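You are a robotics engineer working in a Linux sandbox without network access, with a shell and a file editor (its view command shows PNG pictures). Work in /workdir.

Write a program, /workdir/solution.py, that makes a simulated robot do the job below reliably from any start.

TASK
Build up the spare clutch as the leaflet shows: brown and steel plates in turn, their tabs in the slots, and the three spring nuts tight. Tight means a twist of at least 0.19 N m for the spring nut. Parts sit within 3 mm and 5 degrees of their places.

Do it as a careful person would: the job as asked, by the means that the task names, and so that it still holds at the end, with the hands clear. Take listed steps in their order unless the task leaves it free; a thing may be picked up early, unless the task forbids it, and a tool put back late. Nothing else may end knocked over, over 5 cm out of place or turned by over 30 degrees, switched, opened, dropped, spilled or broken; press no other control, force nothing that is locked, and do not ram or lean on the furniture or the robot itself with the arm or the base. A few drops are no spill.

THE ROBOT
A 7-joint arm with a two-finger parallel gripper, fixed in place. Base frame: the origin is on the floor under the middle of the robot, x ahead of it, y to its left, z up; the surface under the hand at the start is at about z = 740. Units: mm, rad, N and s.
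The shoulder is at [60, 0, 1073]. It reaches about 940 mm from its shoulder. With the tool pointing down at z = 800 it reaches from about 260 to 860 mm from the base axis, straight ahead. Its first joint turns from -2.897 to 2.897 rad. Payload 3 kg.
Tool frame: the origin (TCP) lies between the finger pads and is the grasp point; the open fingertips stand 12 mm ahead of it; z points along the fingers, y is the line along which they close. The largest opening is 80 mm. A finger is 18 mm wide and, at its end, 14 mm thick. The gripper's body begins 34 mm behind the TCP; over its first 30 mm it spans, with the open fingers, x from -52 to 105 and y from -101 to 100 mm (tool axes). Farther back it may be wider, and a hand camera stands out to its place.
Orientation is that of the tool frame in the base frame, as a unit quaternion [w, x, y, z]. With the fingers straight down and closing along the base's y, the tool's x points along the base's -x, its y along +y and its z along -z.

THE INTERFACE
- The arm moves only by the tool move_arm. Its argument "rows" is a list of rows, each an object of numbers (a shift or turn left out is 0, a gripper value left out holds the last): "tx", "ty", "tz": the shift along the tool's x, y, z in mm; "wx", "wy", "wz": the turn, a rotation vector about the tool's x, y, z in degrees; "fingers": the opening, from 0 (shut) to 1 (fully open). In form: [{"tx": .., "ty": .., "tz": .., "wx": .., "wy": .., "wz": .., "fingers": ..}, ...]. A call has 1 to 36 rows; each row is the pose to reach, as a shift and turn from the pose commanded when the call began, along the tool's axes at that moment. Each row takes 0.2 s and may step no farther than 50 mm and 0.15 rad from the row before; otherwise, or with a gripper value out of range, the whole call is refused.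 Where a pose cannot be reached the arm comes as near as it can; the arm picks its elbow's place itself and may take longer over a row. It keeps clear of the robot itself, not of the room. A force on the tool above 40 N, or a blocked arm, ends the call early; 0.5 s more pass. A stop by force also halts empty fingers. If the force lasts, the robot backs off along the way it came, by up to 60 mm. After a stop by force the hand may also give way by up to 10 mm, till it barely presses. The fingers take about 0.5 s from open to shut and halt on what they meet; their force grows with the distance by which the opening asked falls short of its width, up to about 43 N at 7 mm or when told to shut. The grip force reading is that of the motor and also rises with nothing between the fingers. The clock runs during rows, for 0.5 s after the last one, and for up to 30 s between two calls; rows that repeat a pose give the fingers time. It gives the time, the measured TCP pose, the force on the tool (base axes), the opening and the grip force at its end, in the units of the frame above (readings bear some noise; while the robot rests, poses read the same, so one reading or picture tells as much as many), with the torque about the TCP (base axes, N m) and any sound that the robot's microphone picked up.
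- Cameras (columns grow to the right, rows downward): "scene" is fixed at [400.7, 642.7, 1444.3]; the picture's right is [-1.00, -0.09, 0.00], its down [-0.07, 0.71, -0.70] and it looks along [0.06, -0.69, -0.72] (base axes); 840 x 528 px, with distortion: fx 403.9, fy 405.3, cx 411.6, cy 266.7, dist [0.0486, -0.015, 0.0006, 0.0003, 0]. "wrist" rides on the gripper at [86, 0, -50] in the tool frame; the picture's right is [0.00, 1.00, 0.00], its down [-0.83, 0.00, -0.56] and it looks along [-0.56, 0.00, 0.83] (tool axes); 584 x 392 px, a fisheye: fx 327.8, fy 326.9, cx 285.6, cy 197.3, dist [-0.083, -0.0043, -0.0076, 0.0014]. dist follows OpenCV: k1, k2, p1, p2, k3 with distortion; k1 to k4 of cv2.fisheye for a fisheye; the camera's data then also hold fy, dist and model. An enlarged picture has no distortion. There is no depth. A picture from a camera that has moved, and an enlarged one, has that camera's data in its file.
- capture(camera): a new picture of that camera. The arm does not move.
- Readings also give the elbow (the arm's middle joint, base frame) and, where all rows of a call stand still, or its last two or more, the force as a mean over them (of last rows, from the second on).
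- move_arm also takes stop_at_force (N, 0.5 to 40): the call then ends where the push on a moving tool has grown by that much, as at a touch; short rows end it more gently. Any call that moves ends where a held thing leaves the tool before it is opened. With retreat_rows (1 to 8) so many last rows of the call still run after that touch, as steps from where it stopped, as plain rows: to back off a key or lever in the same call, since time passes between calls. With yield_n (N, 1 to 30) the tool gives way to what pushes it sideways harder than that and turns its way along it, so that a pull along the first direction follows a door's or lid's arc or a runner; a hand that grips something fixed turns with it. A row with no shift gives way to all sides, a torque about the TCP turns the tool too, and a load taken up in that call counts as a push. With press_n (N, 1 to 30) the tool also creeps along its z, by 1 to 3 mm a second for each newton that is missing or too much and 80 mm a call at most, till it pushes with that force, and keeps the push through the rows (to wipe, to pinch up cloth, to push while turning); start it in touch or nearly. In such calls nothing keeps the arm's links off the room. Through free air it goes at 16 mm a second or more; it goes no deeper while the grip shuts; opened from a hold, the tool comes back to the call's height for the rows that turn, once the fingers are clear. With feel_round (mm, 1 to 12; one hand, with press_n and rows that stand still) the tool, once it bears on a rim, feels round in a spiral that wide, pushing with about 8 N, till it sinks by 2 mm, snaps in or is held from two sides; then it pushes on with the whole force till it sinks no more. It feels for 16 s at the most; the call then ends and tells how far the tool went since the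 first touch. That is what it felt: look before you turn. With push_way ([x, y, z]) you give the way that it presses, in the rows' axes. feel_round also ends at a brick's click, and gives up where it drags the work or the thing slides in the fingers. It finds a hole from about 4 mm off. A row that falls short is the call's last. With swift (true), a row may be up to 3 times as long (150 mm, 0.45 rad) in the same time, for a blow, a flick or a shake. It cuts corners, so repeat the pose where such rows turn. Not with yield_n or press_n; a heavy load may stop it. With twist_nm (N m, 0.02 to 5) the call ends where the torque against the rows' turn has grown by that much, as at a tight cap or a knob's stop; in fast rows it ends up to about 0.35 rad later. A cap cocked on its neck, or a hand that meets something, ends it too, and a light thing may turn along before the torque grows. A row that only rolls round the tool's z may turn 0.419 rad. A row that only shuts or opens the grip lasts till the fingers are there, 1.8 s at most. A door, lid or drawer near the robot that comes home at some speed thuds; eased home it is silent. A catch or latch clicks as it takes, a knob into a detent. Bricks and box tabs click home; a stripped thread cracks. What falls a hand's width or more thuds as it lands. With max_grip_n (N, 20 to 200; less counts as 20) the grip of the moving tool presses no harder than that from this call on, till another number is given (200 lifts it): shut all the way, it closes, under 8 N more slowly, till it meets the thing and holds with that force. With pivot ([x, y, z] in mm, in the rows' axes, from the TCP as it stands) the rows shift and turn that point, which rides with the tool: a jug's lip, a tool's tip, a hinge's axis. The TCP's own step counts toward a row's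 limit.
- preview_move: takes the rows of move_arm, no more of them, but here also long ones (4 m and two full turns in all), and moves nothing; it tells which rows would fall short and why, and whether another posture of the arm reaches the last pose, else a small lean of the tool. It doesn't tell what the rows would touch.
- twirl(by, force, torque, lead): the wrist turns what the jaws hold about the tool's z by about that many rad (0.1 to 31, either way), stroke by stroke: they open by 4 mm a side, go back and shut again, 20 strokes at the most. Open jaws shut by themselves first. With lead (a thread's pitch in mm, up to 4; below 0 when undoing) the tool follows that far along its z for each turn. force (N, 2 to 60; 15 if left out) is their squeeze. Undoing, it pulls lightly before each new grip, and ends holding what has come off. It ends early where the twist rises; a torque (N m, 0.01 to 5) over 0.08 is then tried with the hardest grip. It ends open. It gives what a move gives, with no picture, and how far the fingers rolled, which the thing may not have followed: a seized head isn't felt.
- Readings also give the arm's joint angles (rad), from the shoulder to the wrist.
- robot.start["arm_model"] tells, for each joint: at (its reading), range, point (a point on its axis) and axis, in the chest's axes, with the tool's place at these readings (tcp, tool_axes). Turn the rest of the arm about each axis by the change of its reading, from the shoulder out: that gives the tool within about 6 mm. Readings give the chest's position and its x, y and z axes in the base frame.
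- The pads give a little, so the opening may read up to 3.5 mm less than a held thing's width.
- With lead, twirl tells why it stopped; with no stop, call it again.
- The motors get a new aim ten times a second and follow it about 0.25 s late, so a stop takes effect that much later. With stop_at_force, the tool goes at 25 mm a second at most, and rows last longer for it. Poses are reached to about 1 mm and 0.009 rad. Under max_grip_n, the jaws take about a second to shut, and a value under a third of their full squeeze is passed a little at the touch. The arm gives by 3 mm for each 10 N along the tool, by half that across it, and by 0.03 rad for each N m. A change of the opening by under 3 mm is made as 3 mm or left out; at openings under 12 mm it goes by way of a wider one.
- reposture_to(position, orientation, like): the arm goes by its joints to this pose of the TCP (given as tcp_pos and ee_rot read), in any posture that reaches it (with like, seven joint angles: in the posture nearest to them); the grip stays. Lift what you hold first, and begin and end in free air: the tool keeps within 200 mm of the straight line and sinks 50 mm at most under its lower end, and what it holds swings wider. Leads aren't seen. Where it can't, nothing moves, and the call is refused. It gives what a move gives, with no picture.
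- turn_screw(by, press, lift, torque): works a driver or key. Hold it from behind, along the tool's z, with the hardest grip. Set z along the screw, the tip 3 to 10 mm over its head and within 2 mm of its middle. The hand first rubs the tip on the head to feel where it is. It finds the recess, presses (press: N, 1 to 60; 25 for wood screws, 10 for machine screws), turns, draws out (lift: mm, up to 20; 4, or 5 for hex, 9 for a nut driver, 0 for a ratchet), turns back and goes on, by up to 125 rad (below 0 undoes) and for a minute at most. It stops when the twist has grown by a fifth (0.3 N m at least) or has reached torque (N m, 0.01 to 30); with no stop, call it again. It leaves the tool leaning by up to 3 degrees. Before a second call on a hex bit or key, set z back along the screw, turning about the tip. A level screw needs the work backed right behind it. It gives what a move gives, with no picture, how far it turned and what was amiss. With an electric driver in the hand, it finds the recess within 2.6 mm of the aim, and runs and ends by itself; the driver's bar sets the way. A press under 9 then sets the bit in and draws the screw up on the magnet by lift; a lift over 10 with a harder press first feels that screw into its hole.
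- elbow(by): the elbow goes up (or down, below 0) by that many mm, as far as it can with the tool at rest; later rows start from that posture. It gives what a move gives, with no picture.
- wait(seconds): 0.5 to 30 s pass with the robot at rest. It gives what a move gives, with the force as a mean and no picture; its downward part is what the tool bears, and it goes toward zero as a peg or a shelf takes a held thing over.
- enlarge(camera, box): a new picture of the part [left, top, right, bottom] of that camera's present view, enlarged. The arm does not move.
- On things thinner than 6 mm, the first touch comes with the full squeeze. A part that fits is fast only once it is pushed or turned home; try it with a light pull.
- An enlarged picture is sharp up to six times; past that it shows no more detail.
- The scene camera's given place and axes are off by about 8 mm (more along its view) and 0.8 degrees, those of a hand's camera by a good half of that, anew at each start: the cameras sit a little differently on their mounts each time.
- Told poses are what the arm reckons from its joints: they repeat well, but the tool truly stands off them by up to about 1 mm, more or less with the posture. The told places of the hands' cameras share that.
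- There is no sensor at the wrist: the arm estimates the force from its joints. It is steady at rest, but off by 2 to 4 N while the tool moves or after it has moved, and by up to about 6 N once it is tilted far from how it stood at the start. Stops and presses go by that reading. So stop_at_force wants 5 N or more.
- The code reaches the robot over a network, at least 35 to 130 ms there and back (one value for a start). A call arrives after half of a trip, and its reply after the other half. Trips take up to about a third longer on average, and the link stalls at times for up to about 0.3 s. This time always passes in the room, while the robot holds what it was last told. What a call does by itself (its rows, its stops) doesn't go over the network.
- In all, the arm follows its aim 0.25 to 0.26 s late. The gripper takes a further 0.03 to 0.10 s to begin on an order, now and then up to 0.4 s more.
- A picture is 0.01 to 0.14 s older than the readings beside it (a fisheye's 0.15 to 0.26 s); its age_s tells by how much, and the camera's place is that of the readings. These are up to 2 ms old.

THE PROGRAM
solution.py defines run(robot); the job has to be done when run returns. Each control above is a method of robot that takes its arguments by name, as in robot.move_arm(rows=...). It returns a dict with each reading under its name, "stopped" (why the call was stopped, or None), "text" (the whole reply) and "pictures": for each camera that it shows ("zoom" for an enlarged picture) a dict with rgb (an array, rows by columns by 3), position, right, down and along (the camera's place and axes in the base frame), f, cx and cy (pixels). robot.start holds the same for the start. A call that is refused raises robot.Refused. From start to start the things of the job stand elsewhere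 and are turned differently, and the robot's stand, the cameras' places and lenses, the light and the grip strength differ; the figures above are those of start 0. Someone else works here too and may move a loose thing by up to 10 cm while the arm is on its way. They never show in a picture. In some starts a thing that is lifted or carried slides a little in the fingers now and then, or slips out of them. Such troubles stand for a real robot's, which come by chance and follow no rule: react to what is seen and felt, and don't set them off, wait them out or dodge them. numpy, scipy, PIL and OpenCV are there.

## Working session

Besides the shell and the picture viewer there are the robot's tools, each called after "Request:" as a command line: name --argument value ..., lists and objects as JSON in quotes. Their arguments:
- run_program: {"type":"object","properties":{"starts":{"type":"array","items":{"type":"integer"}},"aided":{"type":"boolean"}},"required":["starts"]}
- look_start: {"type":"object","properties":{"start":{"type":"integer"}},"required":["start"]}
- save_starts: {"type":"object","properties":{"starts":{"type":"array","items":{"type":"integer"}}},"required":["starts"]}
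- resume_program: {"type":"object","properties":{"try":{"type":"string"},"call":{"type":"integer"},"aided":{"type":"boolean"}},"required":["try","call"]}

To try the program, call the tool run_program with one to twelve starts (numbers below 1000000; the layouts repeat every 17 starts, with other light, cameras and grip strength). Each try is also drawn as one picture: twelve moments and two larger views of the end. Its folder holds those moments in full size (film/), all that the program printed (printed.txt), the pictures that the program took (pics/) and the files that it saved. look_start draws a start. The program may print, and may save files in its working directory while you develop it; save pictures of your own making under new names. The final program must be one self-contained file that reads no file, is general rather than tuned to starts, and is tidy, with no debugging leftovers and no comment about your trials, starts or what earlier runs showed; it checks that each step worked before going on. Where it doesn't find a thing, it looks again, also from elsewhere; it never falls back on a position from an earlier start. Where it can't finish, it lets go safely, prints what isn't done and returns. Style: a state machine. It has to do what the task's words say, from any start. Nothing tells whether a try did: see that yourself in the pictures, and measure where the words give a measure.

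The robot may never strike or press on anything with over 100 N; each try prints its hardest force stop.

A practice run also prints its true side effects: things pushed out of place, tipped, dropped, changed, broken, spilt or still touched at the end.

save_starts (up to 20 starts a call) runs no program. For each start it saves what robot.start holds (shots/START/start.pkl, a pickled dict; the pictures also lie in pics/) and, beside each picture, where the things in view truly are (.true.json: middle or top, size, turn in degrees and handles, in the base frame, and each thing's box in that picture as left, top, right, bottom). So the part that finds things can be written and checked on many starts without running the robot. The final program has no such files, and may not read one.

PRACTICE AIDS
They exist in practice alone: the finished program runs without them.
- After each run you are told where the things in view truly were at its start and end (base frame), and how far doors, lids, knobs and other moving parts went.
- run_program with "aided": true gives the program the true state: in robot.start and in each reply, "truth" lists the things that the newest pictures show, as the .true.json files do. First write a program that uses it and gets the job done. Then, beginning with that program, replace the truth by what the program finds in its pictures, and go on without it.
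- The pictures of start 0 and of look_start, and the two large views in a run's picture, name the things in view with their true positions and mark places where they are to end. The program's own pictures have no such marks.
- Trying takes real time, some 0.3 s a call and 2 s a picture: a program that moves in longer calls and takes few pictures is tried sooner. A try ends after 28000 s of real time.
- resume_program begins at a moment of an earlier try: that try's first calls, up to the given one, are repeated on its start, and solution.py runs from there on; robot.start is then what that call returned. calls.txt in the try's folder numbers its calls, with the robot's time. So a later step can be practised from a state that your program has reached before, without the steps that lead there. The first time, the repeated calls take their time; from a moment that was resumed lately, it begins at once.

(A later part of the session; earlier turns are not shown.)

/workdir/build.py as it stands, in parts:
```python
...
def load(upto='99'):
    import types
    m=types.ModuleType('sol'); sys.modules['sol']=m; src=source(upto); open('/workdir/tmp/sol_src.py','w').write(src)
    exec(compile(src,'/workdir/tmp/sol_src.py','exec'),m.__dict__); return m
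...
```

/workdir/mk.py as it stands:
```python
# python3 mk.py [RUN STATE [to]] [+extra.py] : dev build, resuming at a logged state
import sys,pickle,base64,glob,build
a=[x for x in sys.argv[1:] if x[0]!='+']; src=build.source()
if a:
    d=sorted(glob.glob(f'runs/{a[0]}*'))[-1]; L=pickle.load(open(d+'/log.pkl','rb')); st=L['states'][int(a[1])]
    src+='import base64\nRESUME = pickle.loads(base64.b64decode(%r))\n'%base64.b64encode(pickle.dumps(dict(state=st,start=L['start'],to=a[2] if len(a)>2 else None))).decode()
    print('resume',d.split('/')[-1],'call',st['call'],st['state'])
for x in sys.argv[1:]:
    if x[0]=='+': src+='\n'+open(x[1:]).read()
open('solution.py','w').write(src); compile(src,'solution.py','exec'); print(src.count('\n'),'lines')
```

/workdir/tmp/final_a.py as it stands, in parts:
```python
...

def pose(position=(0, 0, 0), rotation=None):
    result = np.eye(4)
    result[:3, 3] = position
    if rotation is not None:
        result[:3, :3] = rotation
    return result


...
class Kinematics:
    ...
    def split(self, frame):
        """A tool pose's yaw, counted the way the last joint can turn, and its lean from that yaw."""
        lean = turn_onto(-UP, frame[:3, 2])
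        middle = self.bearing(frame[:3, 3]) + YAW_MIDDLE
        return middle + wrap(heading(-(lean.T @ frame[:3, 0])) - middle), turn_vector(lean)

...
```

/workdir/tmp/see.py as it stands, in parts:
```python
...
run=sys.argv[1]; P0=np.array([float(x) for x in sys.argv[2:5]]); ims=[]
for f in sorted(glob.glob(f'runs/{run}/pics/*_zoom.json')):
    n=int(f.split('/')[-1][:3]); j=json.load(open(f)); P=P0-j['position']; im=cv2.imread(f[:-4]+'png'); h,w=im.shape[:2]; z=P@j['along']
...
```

View /workdir/runs/047_start147/film.png

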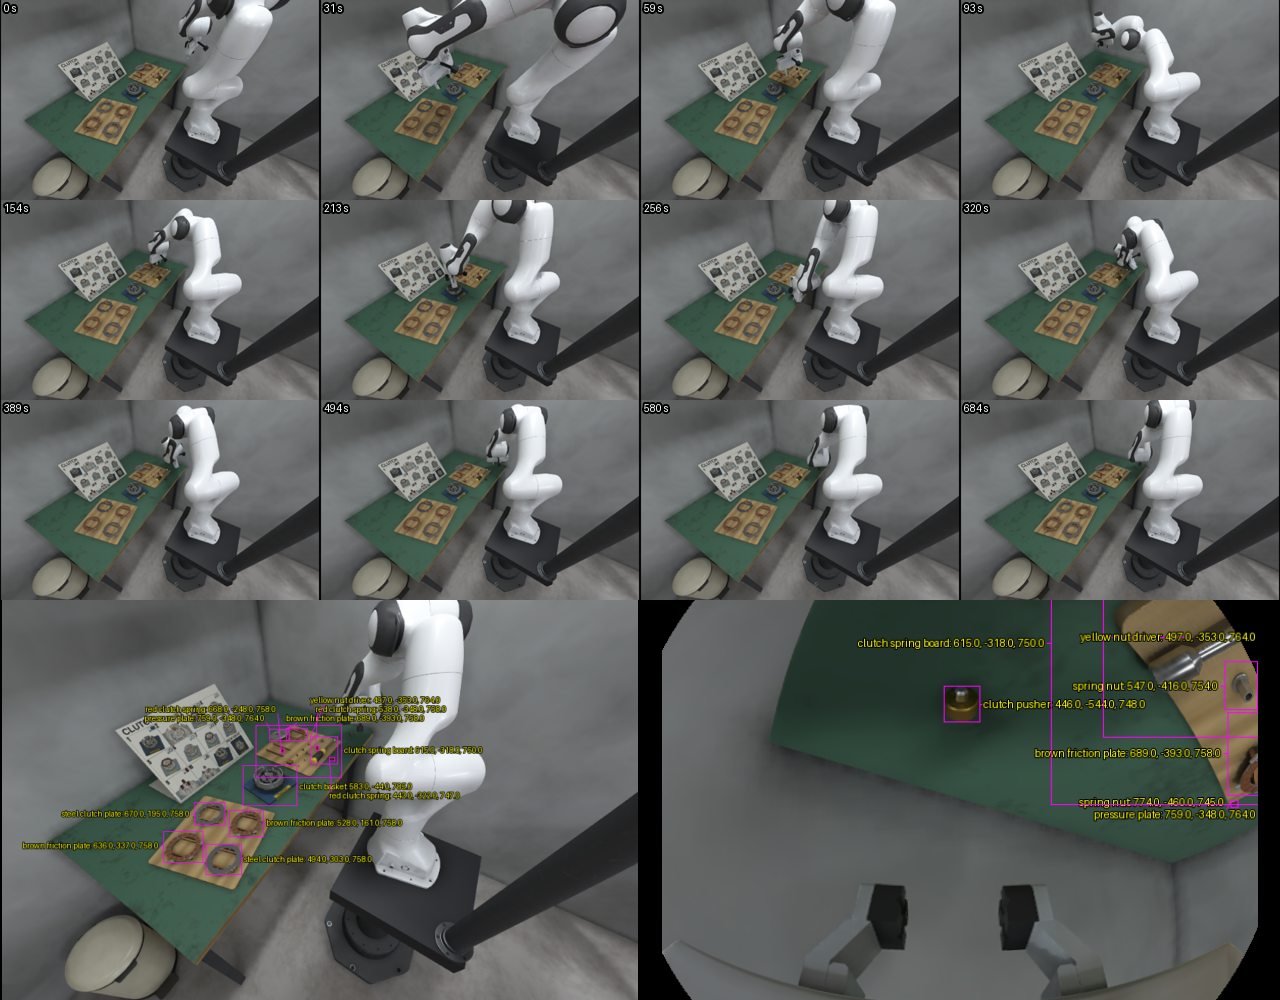

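View /workdir/tmp/m.png

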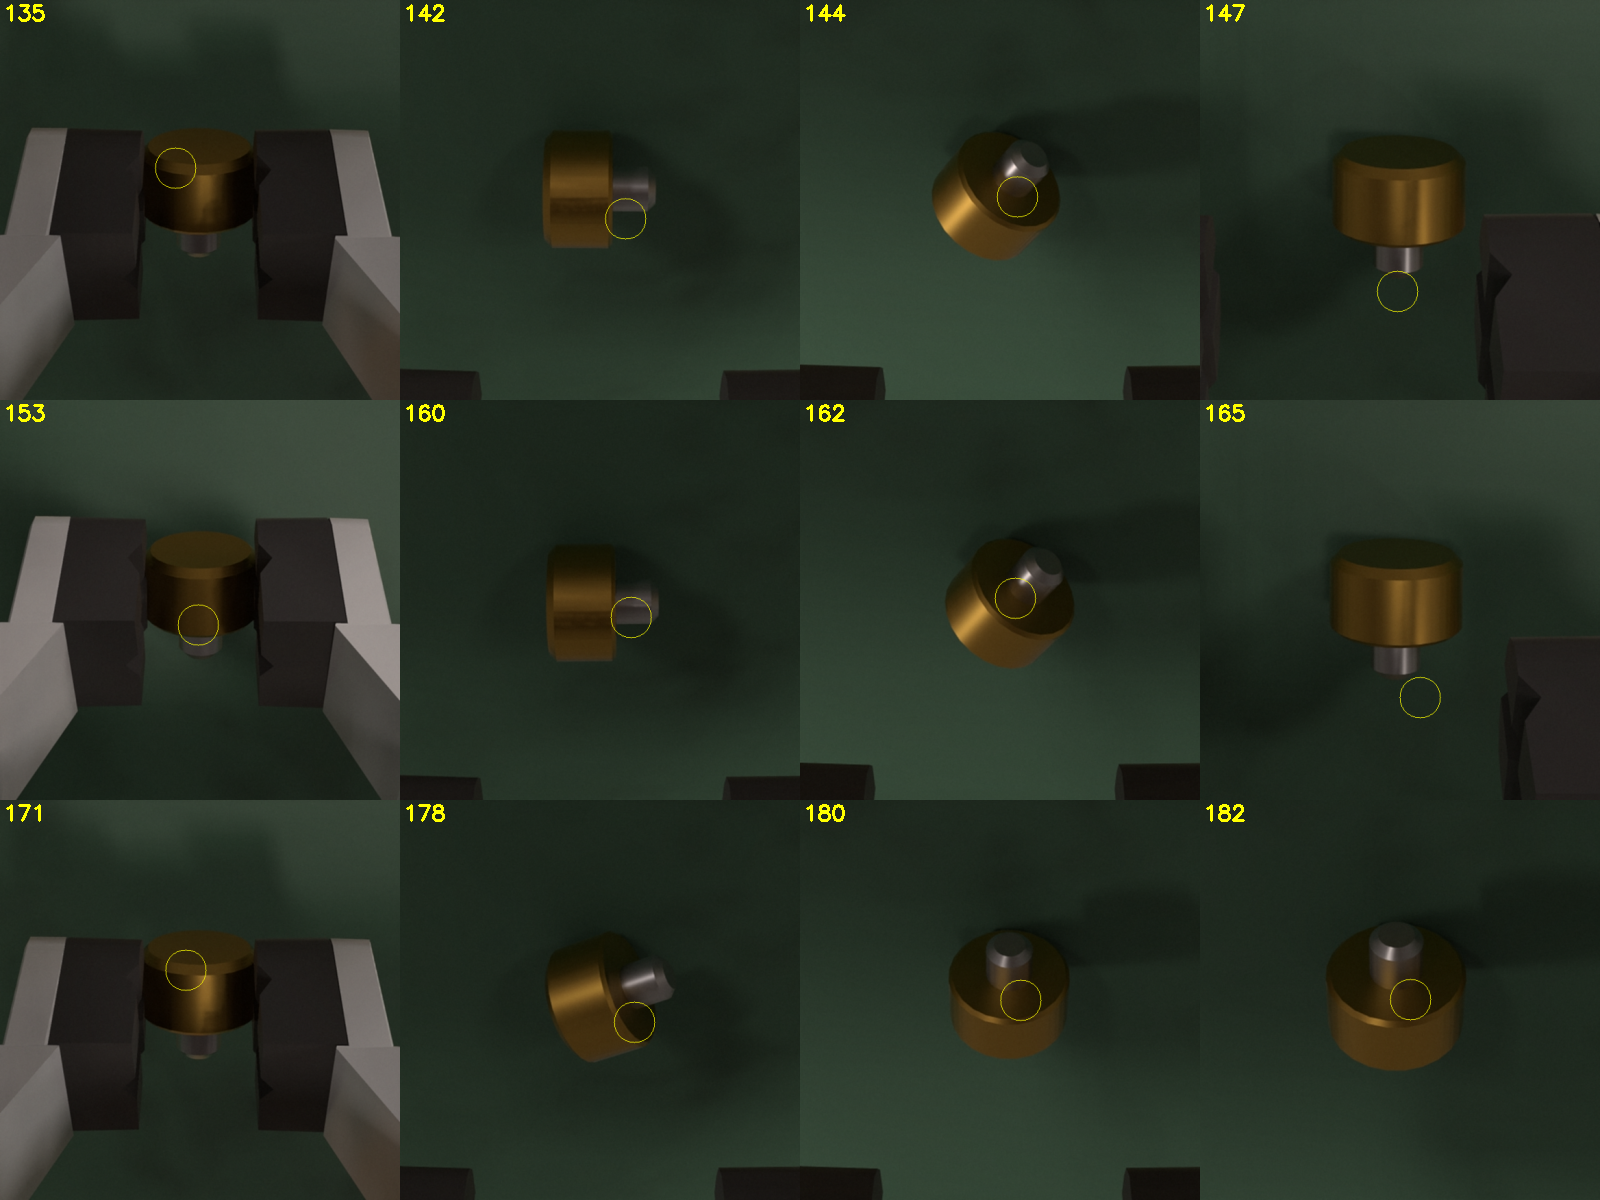

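```bash
cd /workdir; python3 mk.py
```

```text
2732 lines
```

Request:
run_program --starts '[147]' --aided true

```text
start 147: the program ran to its end; ended at 1511 s after 695 calls; force stops 0; side effects: none; picture: runs/048_start147/film.png
truly, at the start (base frame, mm): clutch basket middle [583.0, -44.0, 785.0], turned -99.0 degrees; brown friction plate middle [528.0, 161.0, 758.0], turned -77.0 degrees; steel clutch plate middle [494.0, 303.0, 758.0], turned -77.0 degrees; brown friction plate middle [636.0, 337.0, 758.0], turned -77.0 degrees; steel clutch plate middle [670.0, 195.0, 758.0], turned -77.0 degrees; brown friction plate middle [689.0, -393.0, 758.0], turned -90.0 degrees; clutch pusher middle [598.0, -453.0, 756.0], turned -125.0 degrees; pressure plate middle [759.0, -348.0, 764.0], turned -80.0 degrees; red clutch spring middle [443.0, -322.0, 747.0], turned -90.0 degrees; red clutch spring middle [538.0, -348.0, 758.0], turned 113.0 degrees; red clutch spring middle [668.0, -248.0, 758.0], turned 163.0 degrees; spring nut middle [547.0, -416.0, 754.0], turned -89.0 degrees; spring nut middle [559.0, -293.0, 754.0], turned -153.0 degrees; yellow nut driver middle [497.0, -353.0, 764.0], turned -90.0 degrees; clutch spring board middle [615.0, -318.0, 750.0], turned -90.0 degrees
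truly, at the end (base frame, mm): clutch basket middle [582.0, -44.0, 785.0], turned -99.0 degrees; brown friction plate middle [582.0, -44.0, 795.0], turned -159.0 degrees; pressure plate middle [582.0, -44.0, 806.0], turned -100.0 degrees; red clutch spring middle [604.0, -48.0, 809.0], turned -78.0 degrees; red clutch spring middle [568.0, -61.0, 809.0], turned 56.0 degrees; red clutch spring middle [575.0, -24.0, 809.0], turned 175.0 degrees; spring nut middle [569.0, -61.0, 823.0], turned -100.0 degrees; spring nut middle [575.0, -24.0, 823.0], turned -132.0 degrees; spring nut middle [604.0, -48.0, 823.0], turned 154.0 degrees; yellow nut driver middle [499.0, -339.0, 764.0], turned -89.0 degrees; clutch spring board middle [615.0, -318.0, 750.0], turned -90.0 degrees
]
      righted [-2.88  1.15 11.56] [ 606.99 -325.33  748.34] [ 607.6 -325.1  956.3]
    #129 hanging nut driver v162 q 0.68 [ 606.8 -321.2  878.8] tilt 2.2 yaw -90.5 err [ 0.8  3.8 -0.2] tilt 90 yaw 169.0
      hangs [ -7.3   1.8 207.8] swing -2.0 gap 31.4 [-0.49  0.36 -0.05  1.84  0.03  0.93 -2.12]
[128] tighten step 13 call 605 t 1359 cpu 137
    #130 socket socket v163 q 0.68 [574.6 -24.5 863.3] tilt 0.4 yaw -57.8 
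      socket [ -6.42   2.66 207.85] gap 31.4
    #131 basket basket v164 q 0.78 [582.  -44.3 784. ] tilt 0.0 yaw 81.1 err [-0.  -0.3 -0. ] tilt 0 yaw -99.0
      touch [-0.14 -0.24  1.42]
          5.0 [-0.2  0.2  0.9]
          10.0 [-0.3  0.2  3. ]
          10.0 [-0.2 -0.2  6.2]
          10.0 [0.2 0.3 9.2]
      twists [0.   0.   0.11 0.21 0.35 0.42 0.4 ] idle -0.05 gap 31.4
Nut 1 of 3 is tight, at 0.39 N m.
[129] tighten step 13 call 628 t 1392 cpu 138
    #132 socket socket v165 q 0.78 [567.3 -60.5 864.3] tilt 0.3 yaw -62.2 
      socket [ -6.51   2.1  207.23] gap 31.4
    #133 basket basket v166 q 0.74 [581.5 -44.6 784. ] tilt 0.0 yaw 81.0 err [-0.5 -0.6  0. ] tilt 0 yaw -99.0
      touch [-0.4  -0.06  0.47]
          5.0 [-0.6 -0.3  0.8]
          10.0 [-0.5  0.2  0.8]
          15.0 [-0.6 -0.2  0.8]
          20.0 [-0.6  0.   1. ]
          25.0 [-0.9 -0.5  1.8]
      touch [-0.35  0.89  0.5 ]
          30.0 [0.1 1.1 0.8]
      touch [-0.63 -0.52 10.11]
          30.0 [-0.7 -0.5 10.1]
      twists [0.   0.   0.23 0.16 0.24 0.31 0.3  0.42] idle -0.06 gap 31.4
Nut 2 of 3 is tight, at 0.35 N m.
[130] tighten step 13 call 661 t 1439 cpu 139
    #134 socket socket v167 q 0.73 [603.8 -48.2 864. ] tilt 0.2 yaw -60.3 
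      socket [ -7.05   2.01 207.85] gap 31.4
    #135 basket basket v168 q 0.74 [582.4 -45.  784.1] tilt 0.0 yaw 81.1 err [ 0.4 -1.   0.1] tilt 0 yaw -99.0
      touch [-0.4  -0.23 10.25]
          0.0 [-0.5 -0.2 10.3]
      twists [0.   0.   0.15 0.25 0.21 0.14 0.2  0.39 0.41 0.08 0.49 0.56] idle -0.08 gap 31.4
Nut 3 of 3 is tight, at 0.38 N m.
[131] lay_driver step 13 call 686 t 1474 cpu 140
      laid 0 46 short [-1.3 -0.  -0.1] [-0.3 -3.1  3.3] False
[132] inspect step 13 call 690 t 1490 cpu 140
    #136 inspect nut driver v170 q 0.58 [ 497.8 -338.2  762.9] tilt 86.6 yaw 0.8 err [-1.2  0.8 -1.1] tilt 0 yaw -89.0
[133] plan_driver step 13 call 694 t 1502 cpu 146
      driver off 14.0 askew 0.4
[134] finish step 13 call 694 t 1502 cpu 146
The clutch is built and its three nuts are tight; the nut driver is back in its place.
```

```bash
cd /workdir; cp tmp/final_a.py solution.py; sed -n 1,45p runs/048_start147/printed.txt | cut -c1-220; cat > tmp/see2.py <<'EOF'
import glob,json,cv2,numpy as np,sys
run=sys.argv[1]; ims=[]
for f in sorted(glob.glob(f'runs/{run}/pics/*_zoom.json')):
    n=int(f.split('/')[-1][:3])
    if int(sys.argv[2])<=n<=int(sys.argv[3]):
        j=json.load(open(f)); im=cv2.imread(f[:-4]+'png'); p=np.array(j['position']); h,w=im.shape[:2]
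        r=np.array(j['along'])+np.array(j['right'])*(w/2-j['cx'])/j['f']+np.array(j['down'])*(h/2-j['cy'])/j['f']; q=p+r*(750-p[2])/r[2]
        im=cv2.resize(np.uint8(255*(im/255.)**0.7),(200,200),interpolation=cv2.INTER_AREA); cv2.putText(im,'%d (%d,%d)'%(n,q[0],q[1]),(3,14),0,0.45,(0,255,255),1); ims.append(im)
ims+=[np.zeros((200,200,3),np.uint8)]*(-len(ims)%8)
cv2.imwrite('tmp/m.png',np.vstack([np.hstack(ims[i:i+8]) for i in range(0,len(ims),8)]))
EOF
python3 tmp/see2.py 047_start147 50 235
```

```text
[0] calibrate step 0 call 0 t 0 cpu 1
calib [ 89.86   0.05 -61.22] [ 0.01 -0.23 -0.23] [583.09 -44.51 784.18] 81.33719036736669 [0.21 0.2  0.24 0.58]
[1] map step 0 call 12 t 24 cpu 5
map [336.07 589.9 ] [580.95 249.82 749.37] 0.6951439309218125 [ 614.06 -316.22  749.26] 0.7047428099033727 [808.41   0.4  740.04] 0.826648018443749
[2] survey step 0 call 18 t 34 cpu 8
   stock nut (496,-352,760/87) pres(756,-349,754/16) brow(636,337,756/0) brow(527,161,757/0) brow(689,-393,757/0) stee(493,303,757/0) stee(670,195,755/1) push(598,-453,759/7) spri(668,-247,757/1) spri(443,-322,747/82) sp
[4] inspect step 0 call 45 t 95 cpu 41
    #0 inspect pusher v24 q 0.61 [ 598.  -453.3  759.7] tilt 0.7 yaw -0.0 err [-0.3 -0.6  1. ] tilt 0 yaw -125.0
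[5] plan_part step 0 call 49 t 136 cpu 42
[6] pick_to_fit step 0 call 49 t 136 cpu 47
    #1 pregrasp pusher v25 q 0.77 [ 598.2 -453.3  759.3] tilt 0.3 yaw -0.0 err [-0.  -0.6  0.6] tilt 0 yaw -125.0
   grip pusher gap 14.8 of 16.0 slant 0 tilt 1 short 0.1
[7] fit step 0 call 55 t 155 cpu 47
      to seat: off 408.46 askew 6.38 drop 0.0 entry 7.5
    #2 held pusher v26 q 0.84 [583.7 -44.9 846.1] tilt 0.8 yaw 6.1 err [ 0.5 -0.1 -0.6] tilt 1 yaw -119.0
      moved in hand [-0.07 -0.14  0.1 ] [-0.2 -0.6 -0. ] gap 14.8
    #3 basket basket v27 q 0.69 [583.1 -44.4 784.1] tilt 0.1 yaw 81.4 err [ 0.1 -0.4  0.1] tilt 0 yaw -99.0
      to seat: off 44.27 askew 0.84 drop 0.0 entry 7.5
    #4 held pusher v28 q 0.87 [584.1 -45.3 802.4] tilt 0.3 yaw 6.6 err [-0.1 -0.5 -0.4] tilt 0 yaw -118.0
      moved in hand [-0.01  0.01 -0.01] [-0.1 -0.1 -0. ] gap 14.8
      to seat: off 1.12 askew 0.36 drop 0.0 entry 7.5
    #5 held pusher v29 q 0.86 [583.2 -44.1 802.2] tilt 0.3 yaw 6.6 err [ 0.  -0.4 -0.5] tilt 0 yaw -118.0
      moved in hand [ 0.04  0.01 -0.01] [-0.2  0.1 -0. ] gap 14.8
      to seat: off 0.47 askew 0.40 drop 0.0 entry 7.5
      seated short by -0.3 [-1.9  0.5  3.2] False
[8] check step 0 call 66 t 171 cpu 48
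    #6 basket basket v30 q 0.69 [583.  -44.7 784.4] tilt 0.1 yaw 81.4 err [ 0.  -0.7  0.4] tilt 0 yaw -99.0
    #7 check pusher v31 q 0.78 [583.3 -44.8 794.6] tilt 0.4 yaw 81.4 err [ 0.5 -1.  -0.1] tilt 0 yaw -119.0
      check off 0.48 askew 0.43 [-0.01 -0.31 -0.37]
Part 1 of 13 is in its seat: the pusher.
[10] inspect step 1 call 69 t 173 cpu 48
    #8 inspect brown plate v33 q 0.81 [528.2 160.9 756.7] tilt 0.1 yaw 43.6 err [ 0.2 -0.1  0.2] tilt 0 yaw -77.0
[11] plan_part step 1 call 73 t 183 cpu 49
[12] pick_to_fit step 1 call 73 t 183 cpu 51
    #9 pregrasp brown plate v34 q 0.80 [528.3 160.6 756.8] tilt 0.2 yaw 43.7 err [ 0.3 -0.3  0.3] tilt 0 yaw -77.0
   grip brown plate gap 14.1 of 14.299999999999997 slant 0 tilt 0 short -0.3
[13] fit step 1 call 79 t 196 cpu 51
      to seat: off 213.73 askew 82.28 drop 23.4 entry 21.4
    #10 held brown plate v35 q 0.77 [583.7 -45.9 837. ] tilt 0.2 yaw -38.3 err [-0.2 -0.9 -0.6] tilt 0 yaw -159.0
      moved in hand [-0.22 -0.49  0.26] [-0.3  0.2 -0.2] gap 14.1
    #11 basket basket v35 q 0.69 [583.2 -44.9 784.2] tilt 0.0 yaw 81.3 err [ 0.2 -0.9  0.2] tilt 0 yaw -99.0
      to seat: off 30.26 askew 0.51 drop 22.9 entry 21.4
    #12 held brown plate v36 q 0.77 [583.2 -45.1 806.8] tilt 0.1 yaw -38.9 err [ 0.3 -1.1  0.3] tilt 0 yaw -159.0
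      moved in hand [ 0.31 -0.17 -0.23] [0.1 0.  0. ] gap 14.1
      to seat: off 0.32 askew 0.20 drop 23.2 entry 21.4
```

View /workdir/tmp/m.png

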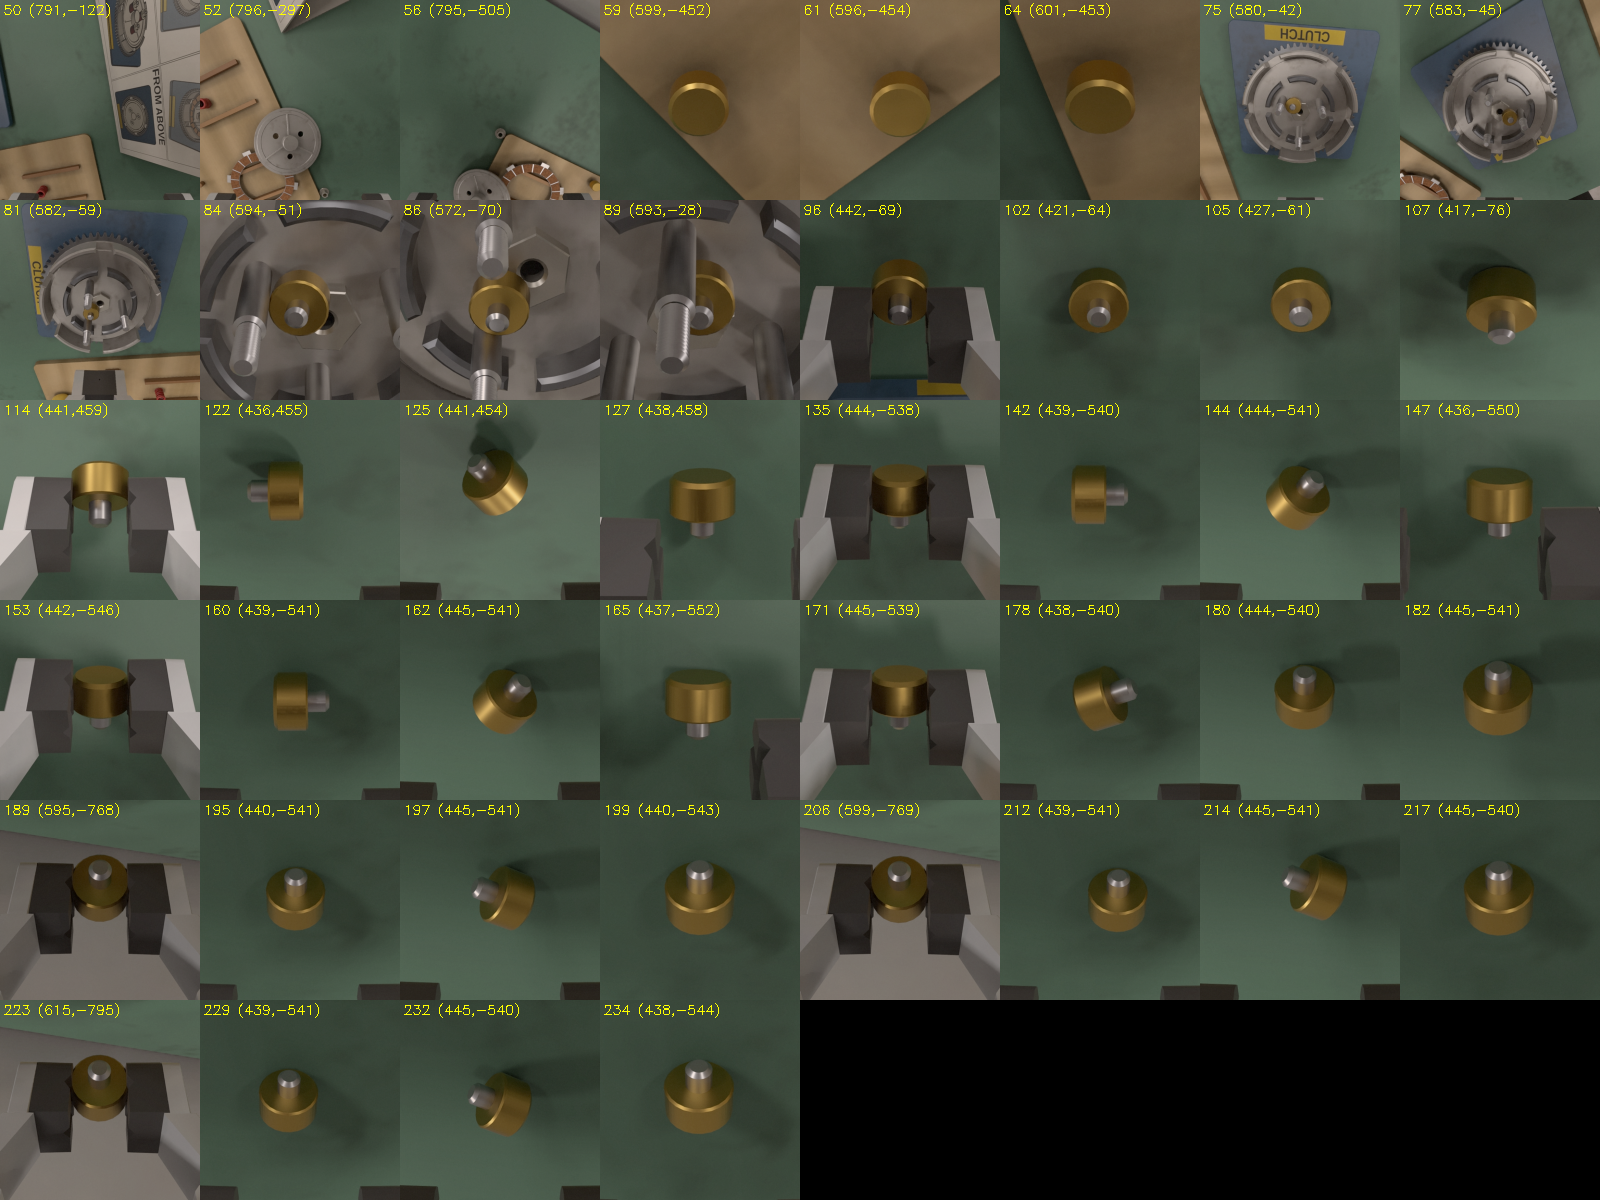

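```bash
cd /workdir && cmp solution.py tmp/final_a.py && wc -l solution.py && cat src/70_plan* && ls
```

```text
2630 solution.py
# ----------------------------------------------------------------------------------------------
# Choosing how to take a part and how to put it down
# ----------------------------------------------------------------------------------------------

RING_MIDDLE = (RING_INNER + RING_OUTER) / 2
STACK = 12.2
SPRING_FOOT = STACK + COVER_THICKNESS
THREAD_START, NUT_SEAT = 40.0, SPRING_FOOT + 2 * SPRING_HALF

# The leaflet's steps: each part and its seat in the basket's frame.
STEPS = ([Thing(PUSHER, pose((BOSS_TOP + HEAD_HALF) * UP))]
         + [Thing(shape, pose(height * UP)) for shape, height in
            ((BROWN, -0.3), (STEEL, 2.5), (BROWN, 4.3), (STEEL, 7.3), (BROWN, 9.2), (COVER, STACK))]
         + [Thing(SPRING, pose(stud + (SPRING_FOOT + SPRING_HALF) * UP)) for stud in STUDS]
         + [Thing(NUT, pose(stud + THREAD_START * UP)) for stud in STUDS])

RINGS = (BROWN, STEEL)
GRIP_SYMMETRY = {BROWN: 60, STEEL: 60, COVER: 120, PUSHER: 15, SPRING: 15, NUT: 60, DRIVER: 4}
SEAT_SYMMETRY = {**GRIP_SYMMETRY, NUT: 15}
# The tilts at which a part comes to rest, and from how far off it falls into each.
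RESTING_TILTS = {BROWN: {0: 27}, STEEL: {0: 27}, COVER: {0: 27}, PUSHER: {46: 27, 90: 27, 180: 27},
                 SPRING: {0: 27, 90: 27}, NUT: {0: 48, 105: 27, 180: 27}}
ROOM_COST = {-1: math.inf, 0: 6.0, 1: 3.0, 2: 1.2, 4: 0.3, 8: 0.0, 16: 0.0}
HANDLE_WIDTH = 31.8     # between that across the handle's flats and that across its corners
HANDLE_GRIP = 92.0      # where along the nut driver it is held for use
RELEASE = 8.0           # by how much the fingers open to let go
NUDGE = 32              # how far a part that cannot be gripped is pushed


class Grip:
    """A way to take a part: the tool's pose in the part's frame, the part's width between the pads, the
    opening with which to come, and how awkward all that is."""

    def __init__(self, tool, width, opening, cost):
        self.tool, self.width, self.opening, self.cost = tool, width, opening, cost
        self.slant = angle_between(tool[:3, 2], -UP)


def pinches_flange(tool):
    """Whether pads at this pose in the nut's frame would close on its flange rather than its flats."""
    chord = np.outer(np.linspace(-7, 7, 15), np.cross(tool[:3, 1], UP))
    x, _, z = apply(inverse(tool), np.vstack([chord, chord + FLANGE_TOP * UP])).T
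    return bool(((abs(x) < 10.2) & (z < FINGERTIP + 1.2)).any())


def grip_places(shape):
    """Where a part can be taken: a frame on it with y along the closing line, the part's width there,
    the angles at which the hand may stand about that line, and how awkward the place is."""
    if shape in RINGS:
        return [(pose(polar(RING_MIDDLE, 30 + aside), turn(z=30 + aside + side)), RING_OUTER - RING_INNER,
                 range(-20, 21, 10), abs(aside) / 10) for aside in (0, -10, 10) for side in (90, -90)]
    if shape is COVER:
        return [(pose(12.5 * UP, turn(z=spin)), 2 * KNOB_RADIUS, range(-40, 41, 10), 0.0) for spin in range(0, 120, 15)]
    if shape is DRIVER:
        return [(pose((HANDLE_GRIP - down) * UP), HANDLE_WIDTH, (slant, -slant), (slant - 40) / 4 + min(abs(down), 9))
                for down in (0, -9, 12, 24, 32) for slant in (41, 48, 57, 70, 90)]
    all_round, (bottom, top) = range(-180, 180, 10), {PUSHER: (STEM_END, HEAD_HALF), NUT: (0, NUT_TOP),
                                                      SPRING: (-SPRING_HALF, SPRING_HALF)}[shape]
    places = [(pose((top + bottom) / 2 * UP, turn(x=side)), top - bottom, range(0, GRIP_SYMMETRY[shape], 15), 3.0)
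              for side in (90, -90)]
    across = [slant for slant in all_round if 45 < abs(slant) < 135]
    if shape is NUT:
        places += [(pose(height * UP, turn(z=spin)), HEX_FLATS, range(-40, 41, 10) if spin else all_round, abs(spin) / 8 + cost)
                   for spin in (0, -12, 12, -24, 24) for height, cost in ((7.0, 0.0), (9.5, 2.0))]
        return places + [(pose(FLANGE_TOP / 2 * UP, turn(z=spin)), 2 * FLANGE_RADIUS, across if spin % 15 else all_round, 3.0)
                         for spin in range(0, 60, 5)]
    radius, shift = (HEAD_RADIUS, 2.5) if shape is PUSHER else (SPRING_RADIUS, 4.5)
    return places + [(pose(height * UP, turn(z=spin)), 2 * radius, across if spin else all_round, cost)
                     for height, cost in ((0, 0.0), (shift, 1.5), (-shift, 1.5)) for spin in (0, 5, 10)]


@functools.cache
def grips_of(shape):
    """The grips on a part, for one of the turns about its axis that are alike."""
    offsets, depths = (0, -3, 3, -5.5, 5.5), {3.5: 0.0, 2.0: 0.8, 0.7: 5.0}
    if shape in RINGS:
        offsets, depths = (0,), {3.0: 0.0, 1.5: 2.0, -0.7: 6.0, -1.3: 10.0}
    elif shape is DRIVER:
        offsets, depths = (0,), {FINGERTIP: 0.0, FINGERTIP - 3: 2.0, 4.0: 12.0}
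    grips = []
    for frame, width, slants, cost in grip_places(shape):
        for slant, offset, depth in itertools.product(slants, offsets, depths):
            tool = frame @ pose(rotation=hand_rotation(0, slant)) @ pose((-offset, 0, depth - FINGERTIP))
            if width != HEX_FLATS or not pinches_flange(tool):
                grips += [Grip(tool, width, width + spare, cost + extra + abs(offset) / 6 + depths[depth])
                          for spare, extra in ((14.0, 0.0), (8.0, 1.5))]
    return grips


def spins(frame, step):
    return [frame @ pose(rotation=turn(z=spin)) for spin in range(0, 360, step)]


def posture_cost(bench, tool):
    """Least for a hand that points down, with the wrist in the middle of its range."""
    pitch, roll = math.degrees(math.atan2(tool[2, 0], -tool[2, 2])), math.degrees(math.asin(np.clip(tool[2, 1], -1, 1)))
    if not (-36 < pitch < 52 and abs(roll) < 26):
        return math.inf
    swing = wrap(heading(tool[:3, 1]) - 90 - bench.bearing(tool[:3, 3]) - YAW_MIDDLE / 2)
    return abs(pitch) / 25 + abs(roll) / 10 + abs(swing) / 150


def cheapest(options, further, feasible=lambda option: True):
    """Of pairs of a cost and an option, the feasible one that costs least with its further cost."""
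    best = (math.inf, None)
    for cost, option in sorted(options, key=lambda pair: pair[0]):
        if cost >= best[0]:
            break
        cost += further(option)
        if cost < best[0] and feasible(option):
            best = (cost, option)
    return best


def plan_seating(bench, step, hold, width, near=None):
    """How to bring a part, held like this, to its seat, rather with the hand turned as in `near`: the
    cost, and the tool's pose at the seat with the height over it at which the part is let go."""
    terrain, points = bench.terrain(), hand_points(width + RELEASE, width)
    options = []
    for seat in spins(bench.basket.frame @ step.frame, SEAT_SYMMETRY[step.shape]):
        tool = seat @ inverse(hold)
        cost = posture_cost(bench, tool) + (0.0 if near is None else min(3.0, angle_between(tool[:3, 1], near[:3, 1]) / 5))
        if cost < math.inf:
            drop = max(0.0, terrain.lift(apply(tool, points)) + 1.0)
            if drop < (28.0 if step.shape in RINGS else 2.5):
                options.append((cost + drop / 4, (tool, drop)))

    def further(option):
        cost = ROOM_COST[terrain.room(apply(raised(*option), points))]
        if step.shape is PUSHER:
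            tool = raised(option[0], 8)
            cost += 4 * (1 - terrain.in_sight(apply(tool, bench.eye.mount[:3, 3]), Thing(PUSHER, tool @ hold).skin(90)))
        return cost

    return cheapest(options, further, lambda option: bench.reaches(raised(*option), raised(option[0], 60)))


def plan_laying(hold, shape, below=math.inf):
    """How to lay a part, held like this, on level ground so that it comes to rest as nearly upright as
    can be: the cost, and the hand's pitch with the tool's height over the ground."""
    part = apply(hold, shape.edges[:, :3])
    options = []
    for pitch in (0, -10, 10, -20, 20, -31, 30, 40, 47):
        upward = np.array([math.sin(math.radians(pitch)), 0.0, -math.cos(math.radians(pitch))])
        tilt = angle_between(hold[:3, 2], upward)
        tilt = min(tilt, 180 - tilt) if shape is SPRING else tilt
        height = max(-(part @ upward).min(), 1.5 - (HAND_CORNERS @ upward).min())
        drop = height + (part @ upward).min()
        options += [(rest / 3 + (5 * abs(tilt - rest) + 27 * drop) / span + abs(pitch) / 40, (pitch, height))
                    for rest, span in RESTING_TILTS[shape].items()
                    if rest < below and abs(tilt - rest) < span and drop < span / 5.5]
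    return min(options, key=lambda pair: pair[0], default=(math.inf, None))


def plan_pick(bench, part, grips, sequel, *without):
    """The best of these grips on a part as it lies and the tool's pose for it, or None. The grips come
    as pairs with a further cost; `sequel` gives the cost of what is to follow with a grip."""
    beside, around = bench.terrain(part, *without), bench.terrain(*without)
    sequel = functools.cache(sequel)
    options = []
    for frame, (cost, grip) in itertools.product(spins(part.frame, GRIP_SYMMETRY[part.shape]), grips):
        tool = frame @ grip.tool
        if tool[2, 2] < -0.55:
            options.append((cost + grip.cost + posture_cost(bench, tool), (grip, tool)))

    def further(option):
        grip, tool = option
        room = around.room(apply(tool, hand_points(grip.opening)))
        room = room if room < 0 else min(room, beside.room(apply(tool, hand_points(grip.width))))
        return math.inf if room < 0 else ROOM_COST[room] + sequel(grip)

    return cheapest(options, further, lambda option: bench.reaches(option[1], raised(option[1], 45)))[1]


def plan_to_fit(bench, part, step, *without):
    grips = [(grip.slant / 20, grip) for grip in grips_of(part.shape) if grip.slant < 45]
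    return plan_pick(bench, part, grips, lambda grip: plan_seating(bench, step, inverse(grip.tool), grip.width)[0], *without)


def plan_to_lay(bench, part, below=math.inf, *without):
    """A grip with which the part can be laid down again so that it rests at a tilt below this."""
    costs = ((plan_laying(inverse(grip.tool), part.shape, below)[0], grip) for grip in grips_of(part.shape))
    return plan_pick(bench, part, [pair for pair in costs if pair[0] < math.inf], lambda grip: 0.0, *without)


def parking_spots(bench, shape, margin):
    """Level ground with this margin round the shape, and for a plate also the free pairs of rails."""
    terrain = bench.terrain()
    spots = terrain.level_spots(shape.radius + margin)
    spots = list(spots[bench.table.inset(spots) > shape.radius + 40])
    for board, seats in ((bench.plate_board, PLATE_SEATS), (bench.spring_board, SPRING_SEATS)):
        rails = [apply(board.frame, (x, y, RAIL_HEIGHT)) for x, y in seats if not is_small(shape)]
        spots += [spot for spot in rails if terrain.lift(spot + shape.skin[::7] * (1, 1, 0), 8) < 1.5]
    return spots


def plan_parking(bench):
    """The tool's pose at which to lay the held part on a free and handy spot."""
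    arm, held, terrain = bench.arm, bench.held, bench.terrain()
    _, laying = plan_laying(held.frame, held.shape)
    pitch, height = laying or (0, max(FINGERTIP + 1.5, held.skin()[:, 2].max()))
    hand = hand_points(arm.gap + RELEASE)
    for margin in (60, 35, 10):
        options = []
        for spot, swing in itertools.product(parking_spots(bench, held.shape, margin), range(-90, 151, 30)):
            reach = flat_distance(spot, arm.kinematics.shoulder)
            if 280 < reach < 740:
                rotation = hand_rotation(bench.bearing(spot) + swing, pitch)
                tool = pose(spot + height * UP - (rotation @ held.position) * (1, 1, 0), rotation)
                edge = max(0.0, 170 - bench.table.inset(spot))
                cost = flat_distance(spot, arm.position) / 200 + abs(reach - 520) / 100 + abs(swing) / 150 + edge / 50
                options.append((cost, tool))
        _, tool = cheapest(options, lambda tool: 0.0 if terrain.room(apply(tool, hand), 0.3) >= 4 else math.inf,
                           lambda tool: bench.reaches(tool, raised(tool, 45)))
        if tool is not None:
            return tool
    raise Setback("there is no free spot for the %s" % held.shape.name)


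def plan_nudge(bench, part):
    """How to push a part, with the fingers shut, to where there is more room for them: the tool's first
    and last pose, or None."""
    terrain, hand, body = bench.terrain(part), hand_points(0.0), part.skin(3)
    tips, shoulder = hand[hand[:, 2] > 0], bench.arm.kinematics.shoulder
    options = []
    for way, swing, pitch in itertools.product(range(0, 360, 30), range(-90, 181, 30), (0, -18, 18, -33, 36)):
        push, rotation = polar(1.0, way), hand_rotation(bench.bearing(part.position) + swing, pitch)
        behind = ((body - part.position) @ push).min() - (tips @ rotation.T @ push).max() - 3
        tool = pose(part.position + behind * push, rotation)
        goal = part.position + NUDGE * push
        crowding = terrain.height(goal + np.array([polar(25, a) for a in range(0, 360, 45)]), 8) > body[:, 2].min() + 2
        outward = flat_distance(goal, shoulder) - flat_distance(part.position, shoulder)
        rises = (terrain.lift(body + k * push) - terrain.lift(body) for k in range(4, NUDGE, 4))
        if bench.table.inset(goal) > 80 and all(rise < 1.5 for rise in rises):
            options.append((crowding.sum() + outward / 15 + abs(pitch) / 25 + abs(swing) / 150, [tool, push]))

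    def further(option):
        tool, push = option
        lift = max(terrain.lift(apply(shifted(tool, k * push), hand), 1) for k in range(0, NUDGE + 4, 6))
        option[0] = tool = raised(tool, lift + 1.0)
        overlap = body[:, 2].max() - apply(tool, tips)[:, 2].min()
        return 6.0 / overlap if overlap > 2.5 and bench.terrain().room(apply(tool, hand)) >= 1 else math.inf

    _, best = cheapest(options, further, lambda option: bench.reaches(option[0], raised(option[0], 45)))
    return best and (best[0], shifted(best[0], (NUDGE + 3) * best[1]))


def lies_on(upper, lower):
    """Whether one thing lies over another, so that the other cannot be lifted straight up."""
    if flat_distance(upper.position, lower.position) > upper.shape.radius + lower.shape.radius:
        return False
    above, below = upper.skin(3), lower.skin(3)
    distances, nearest = spatial.cKDTree(above[:, :2]).query(below[:, :2], distance_upper_bound=0.8)
    shared = np.isfinite(distances)
    return shared.sum() > 12 and np.mean(above[nearest[shared], 2] - below[shared, 2]) > 0


ba.py
build.py
dev.py
ed.py
exp
fitdev.py
geo.py
lib_dev.py
mk.py
mont.py
names.py
parts_dev.py
pfit.py
pics
runs
shots
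show.py
solution.py
src
start0
summ.py
t1.py
t10.py
t11.py
t12.py
t13.py
t14.py
t15.py
t16.py
t17.py
t18.py
t19.py
t2.py
t23.py
t24.py
t25.py
t26.py
t27.py
t28.py
t29.py
t3.py
t30.py
t31.py
t32.py
t4.py
t5.py
t6.py
t7.py
t8.py
t9.py
tmp
truth.py
```

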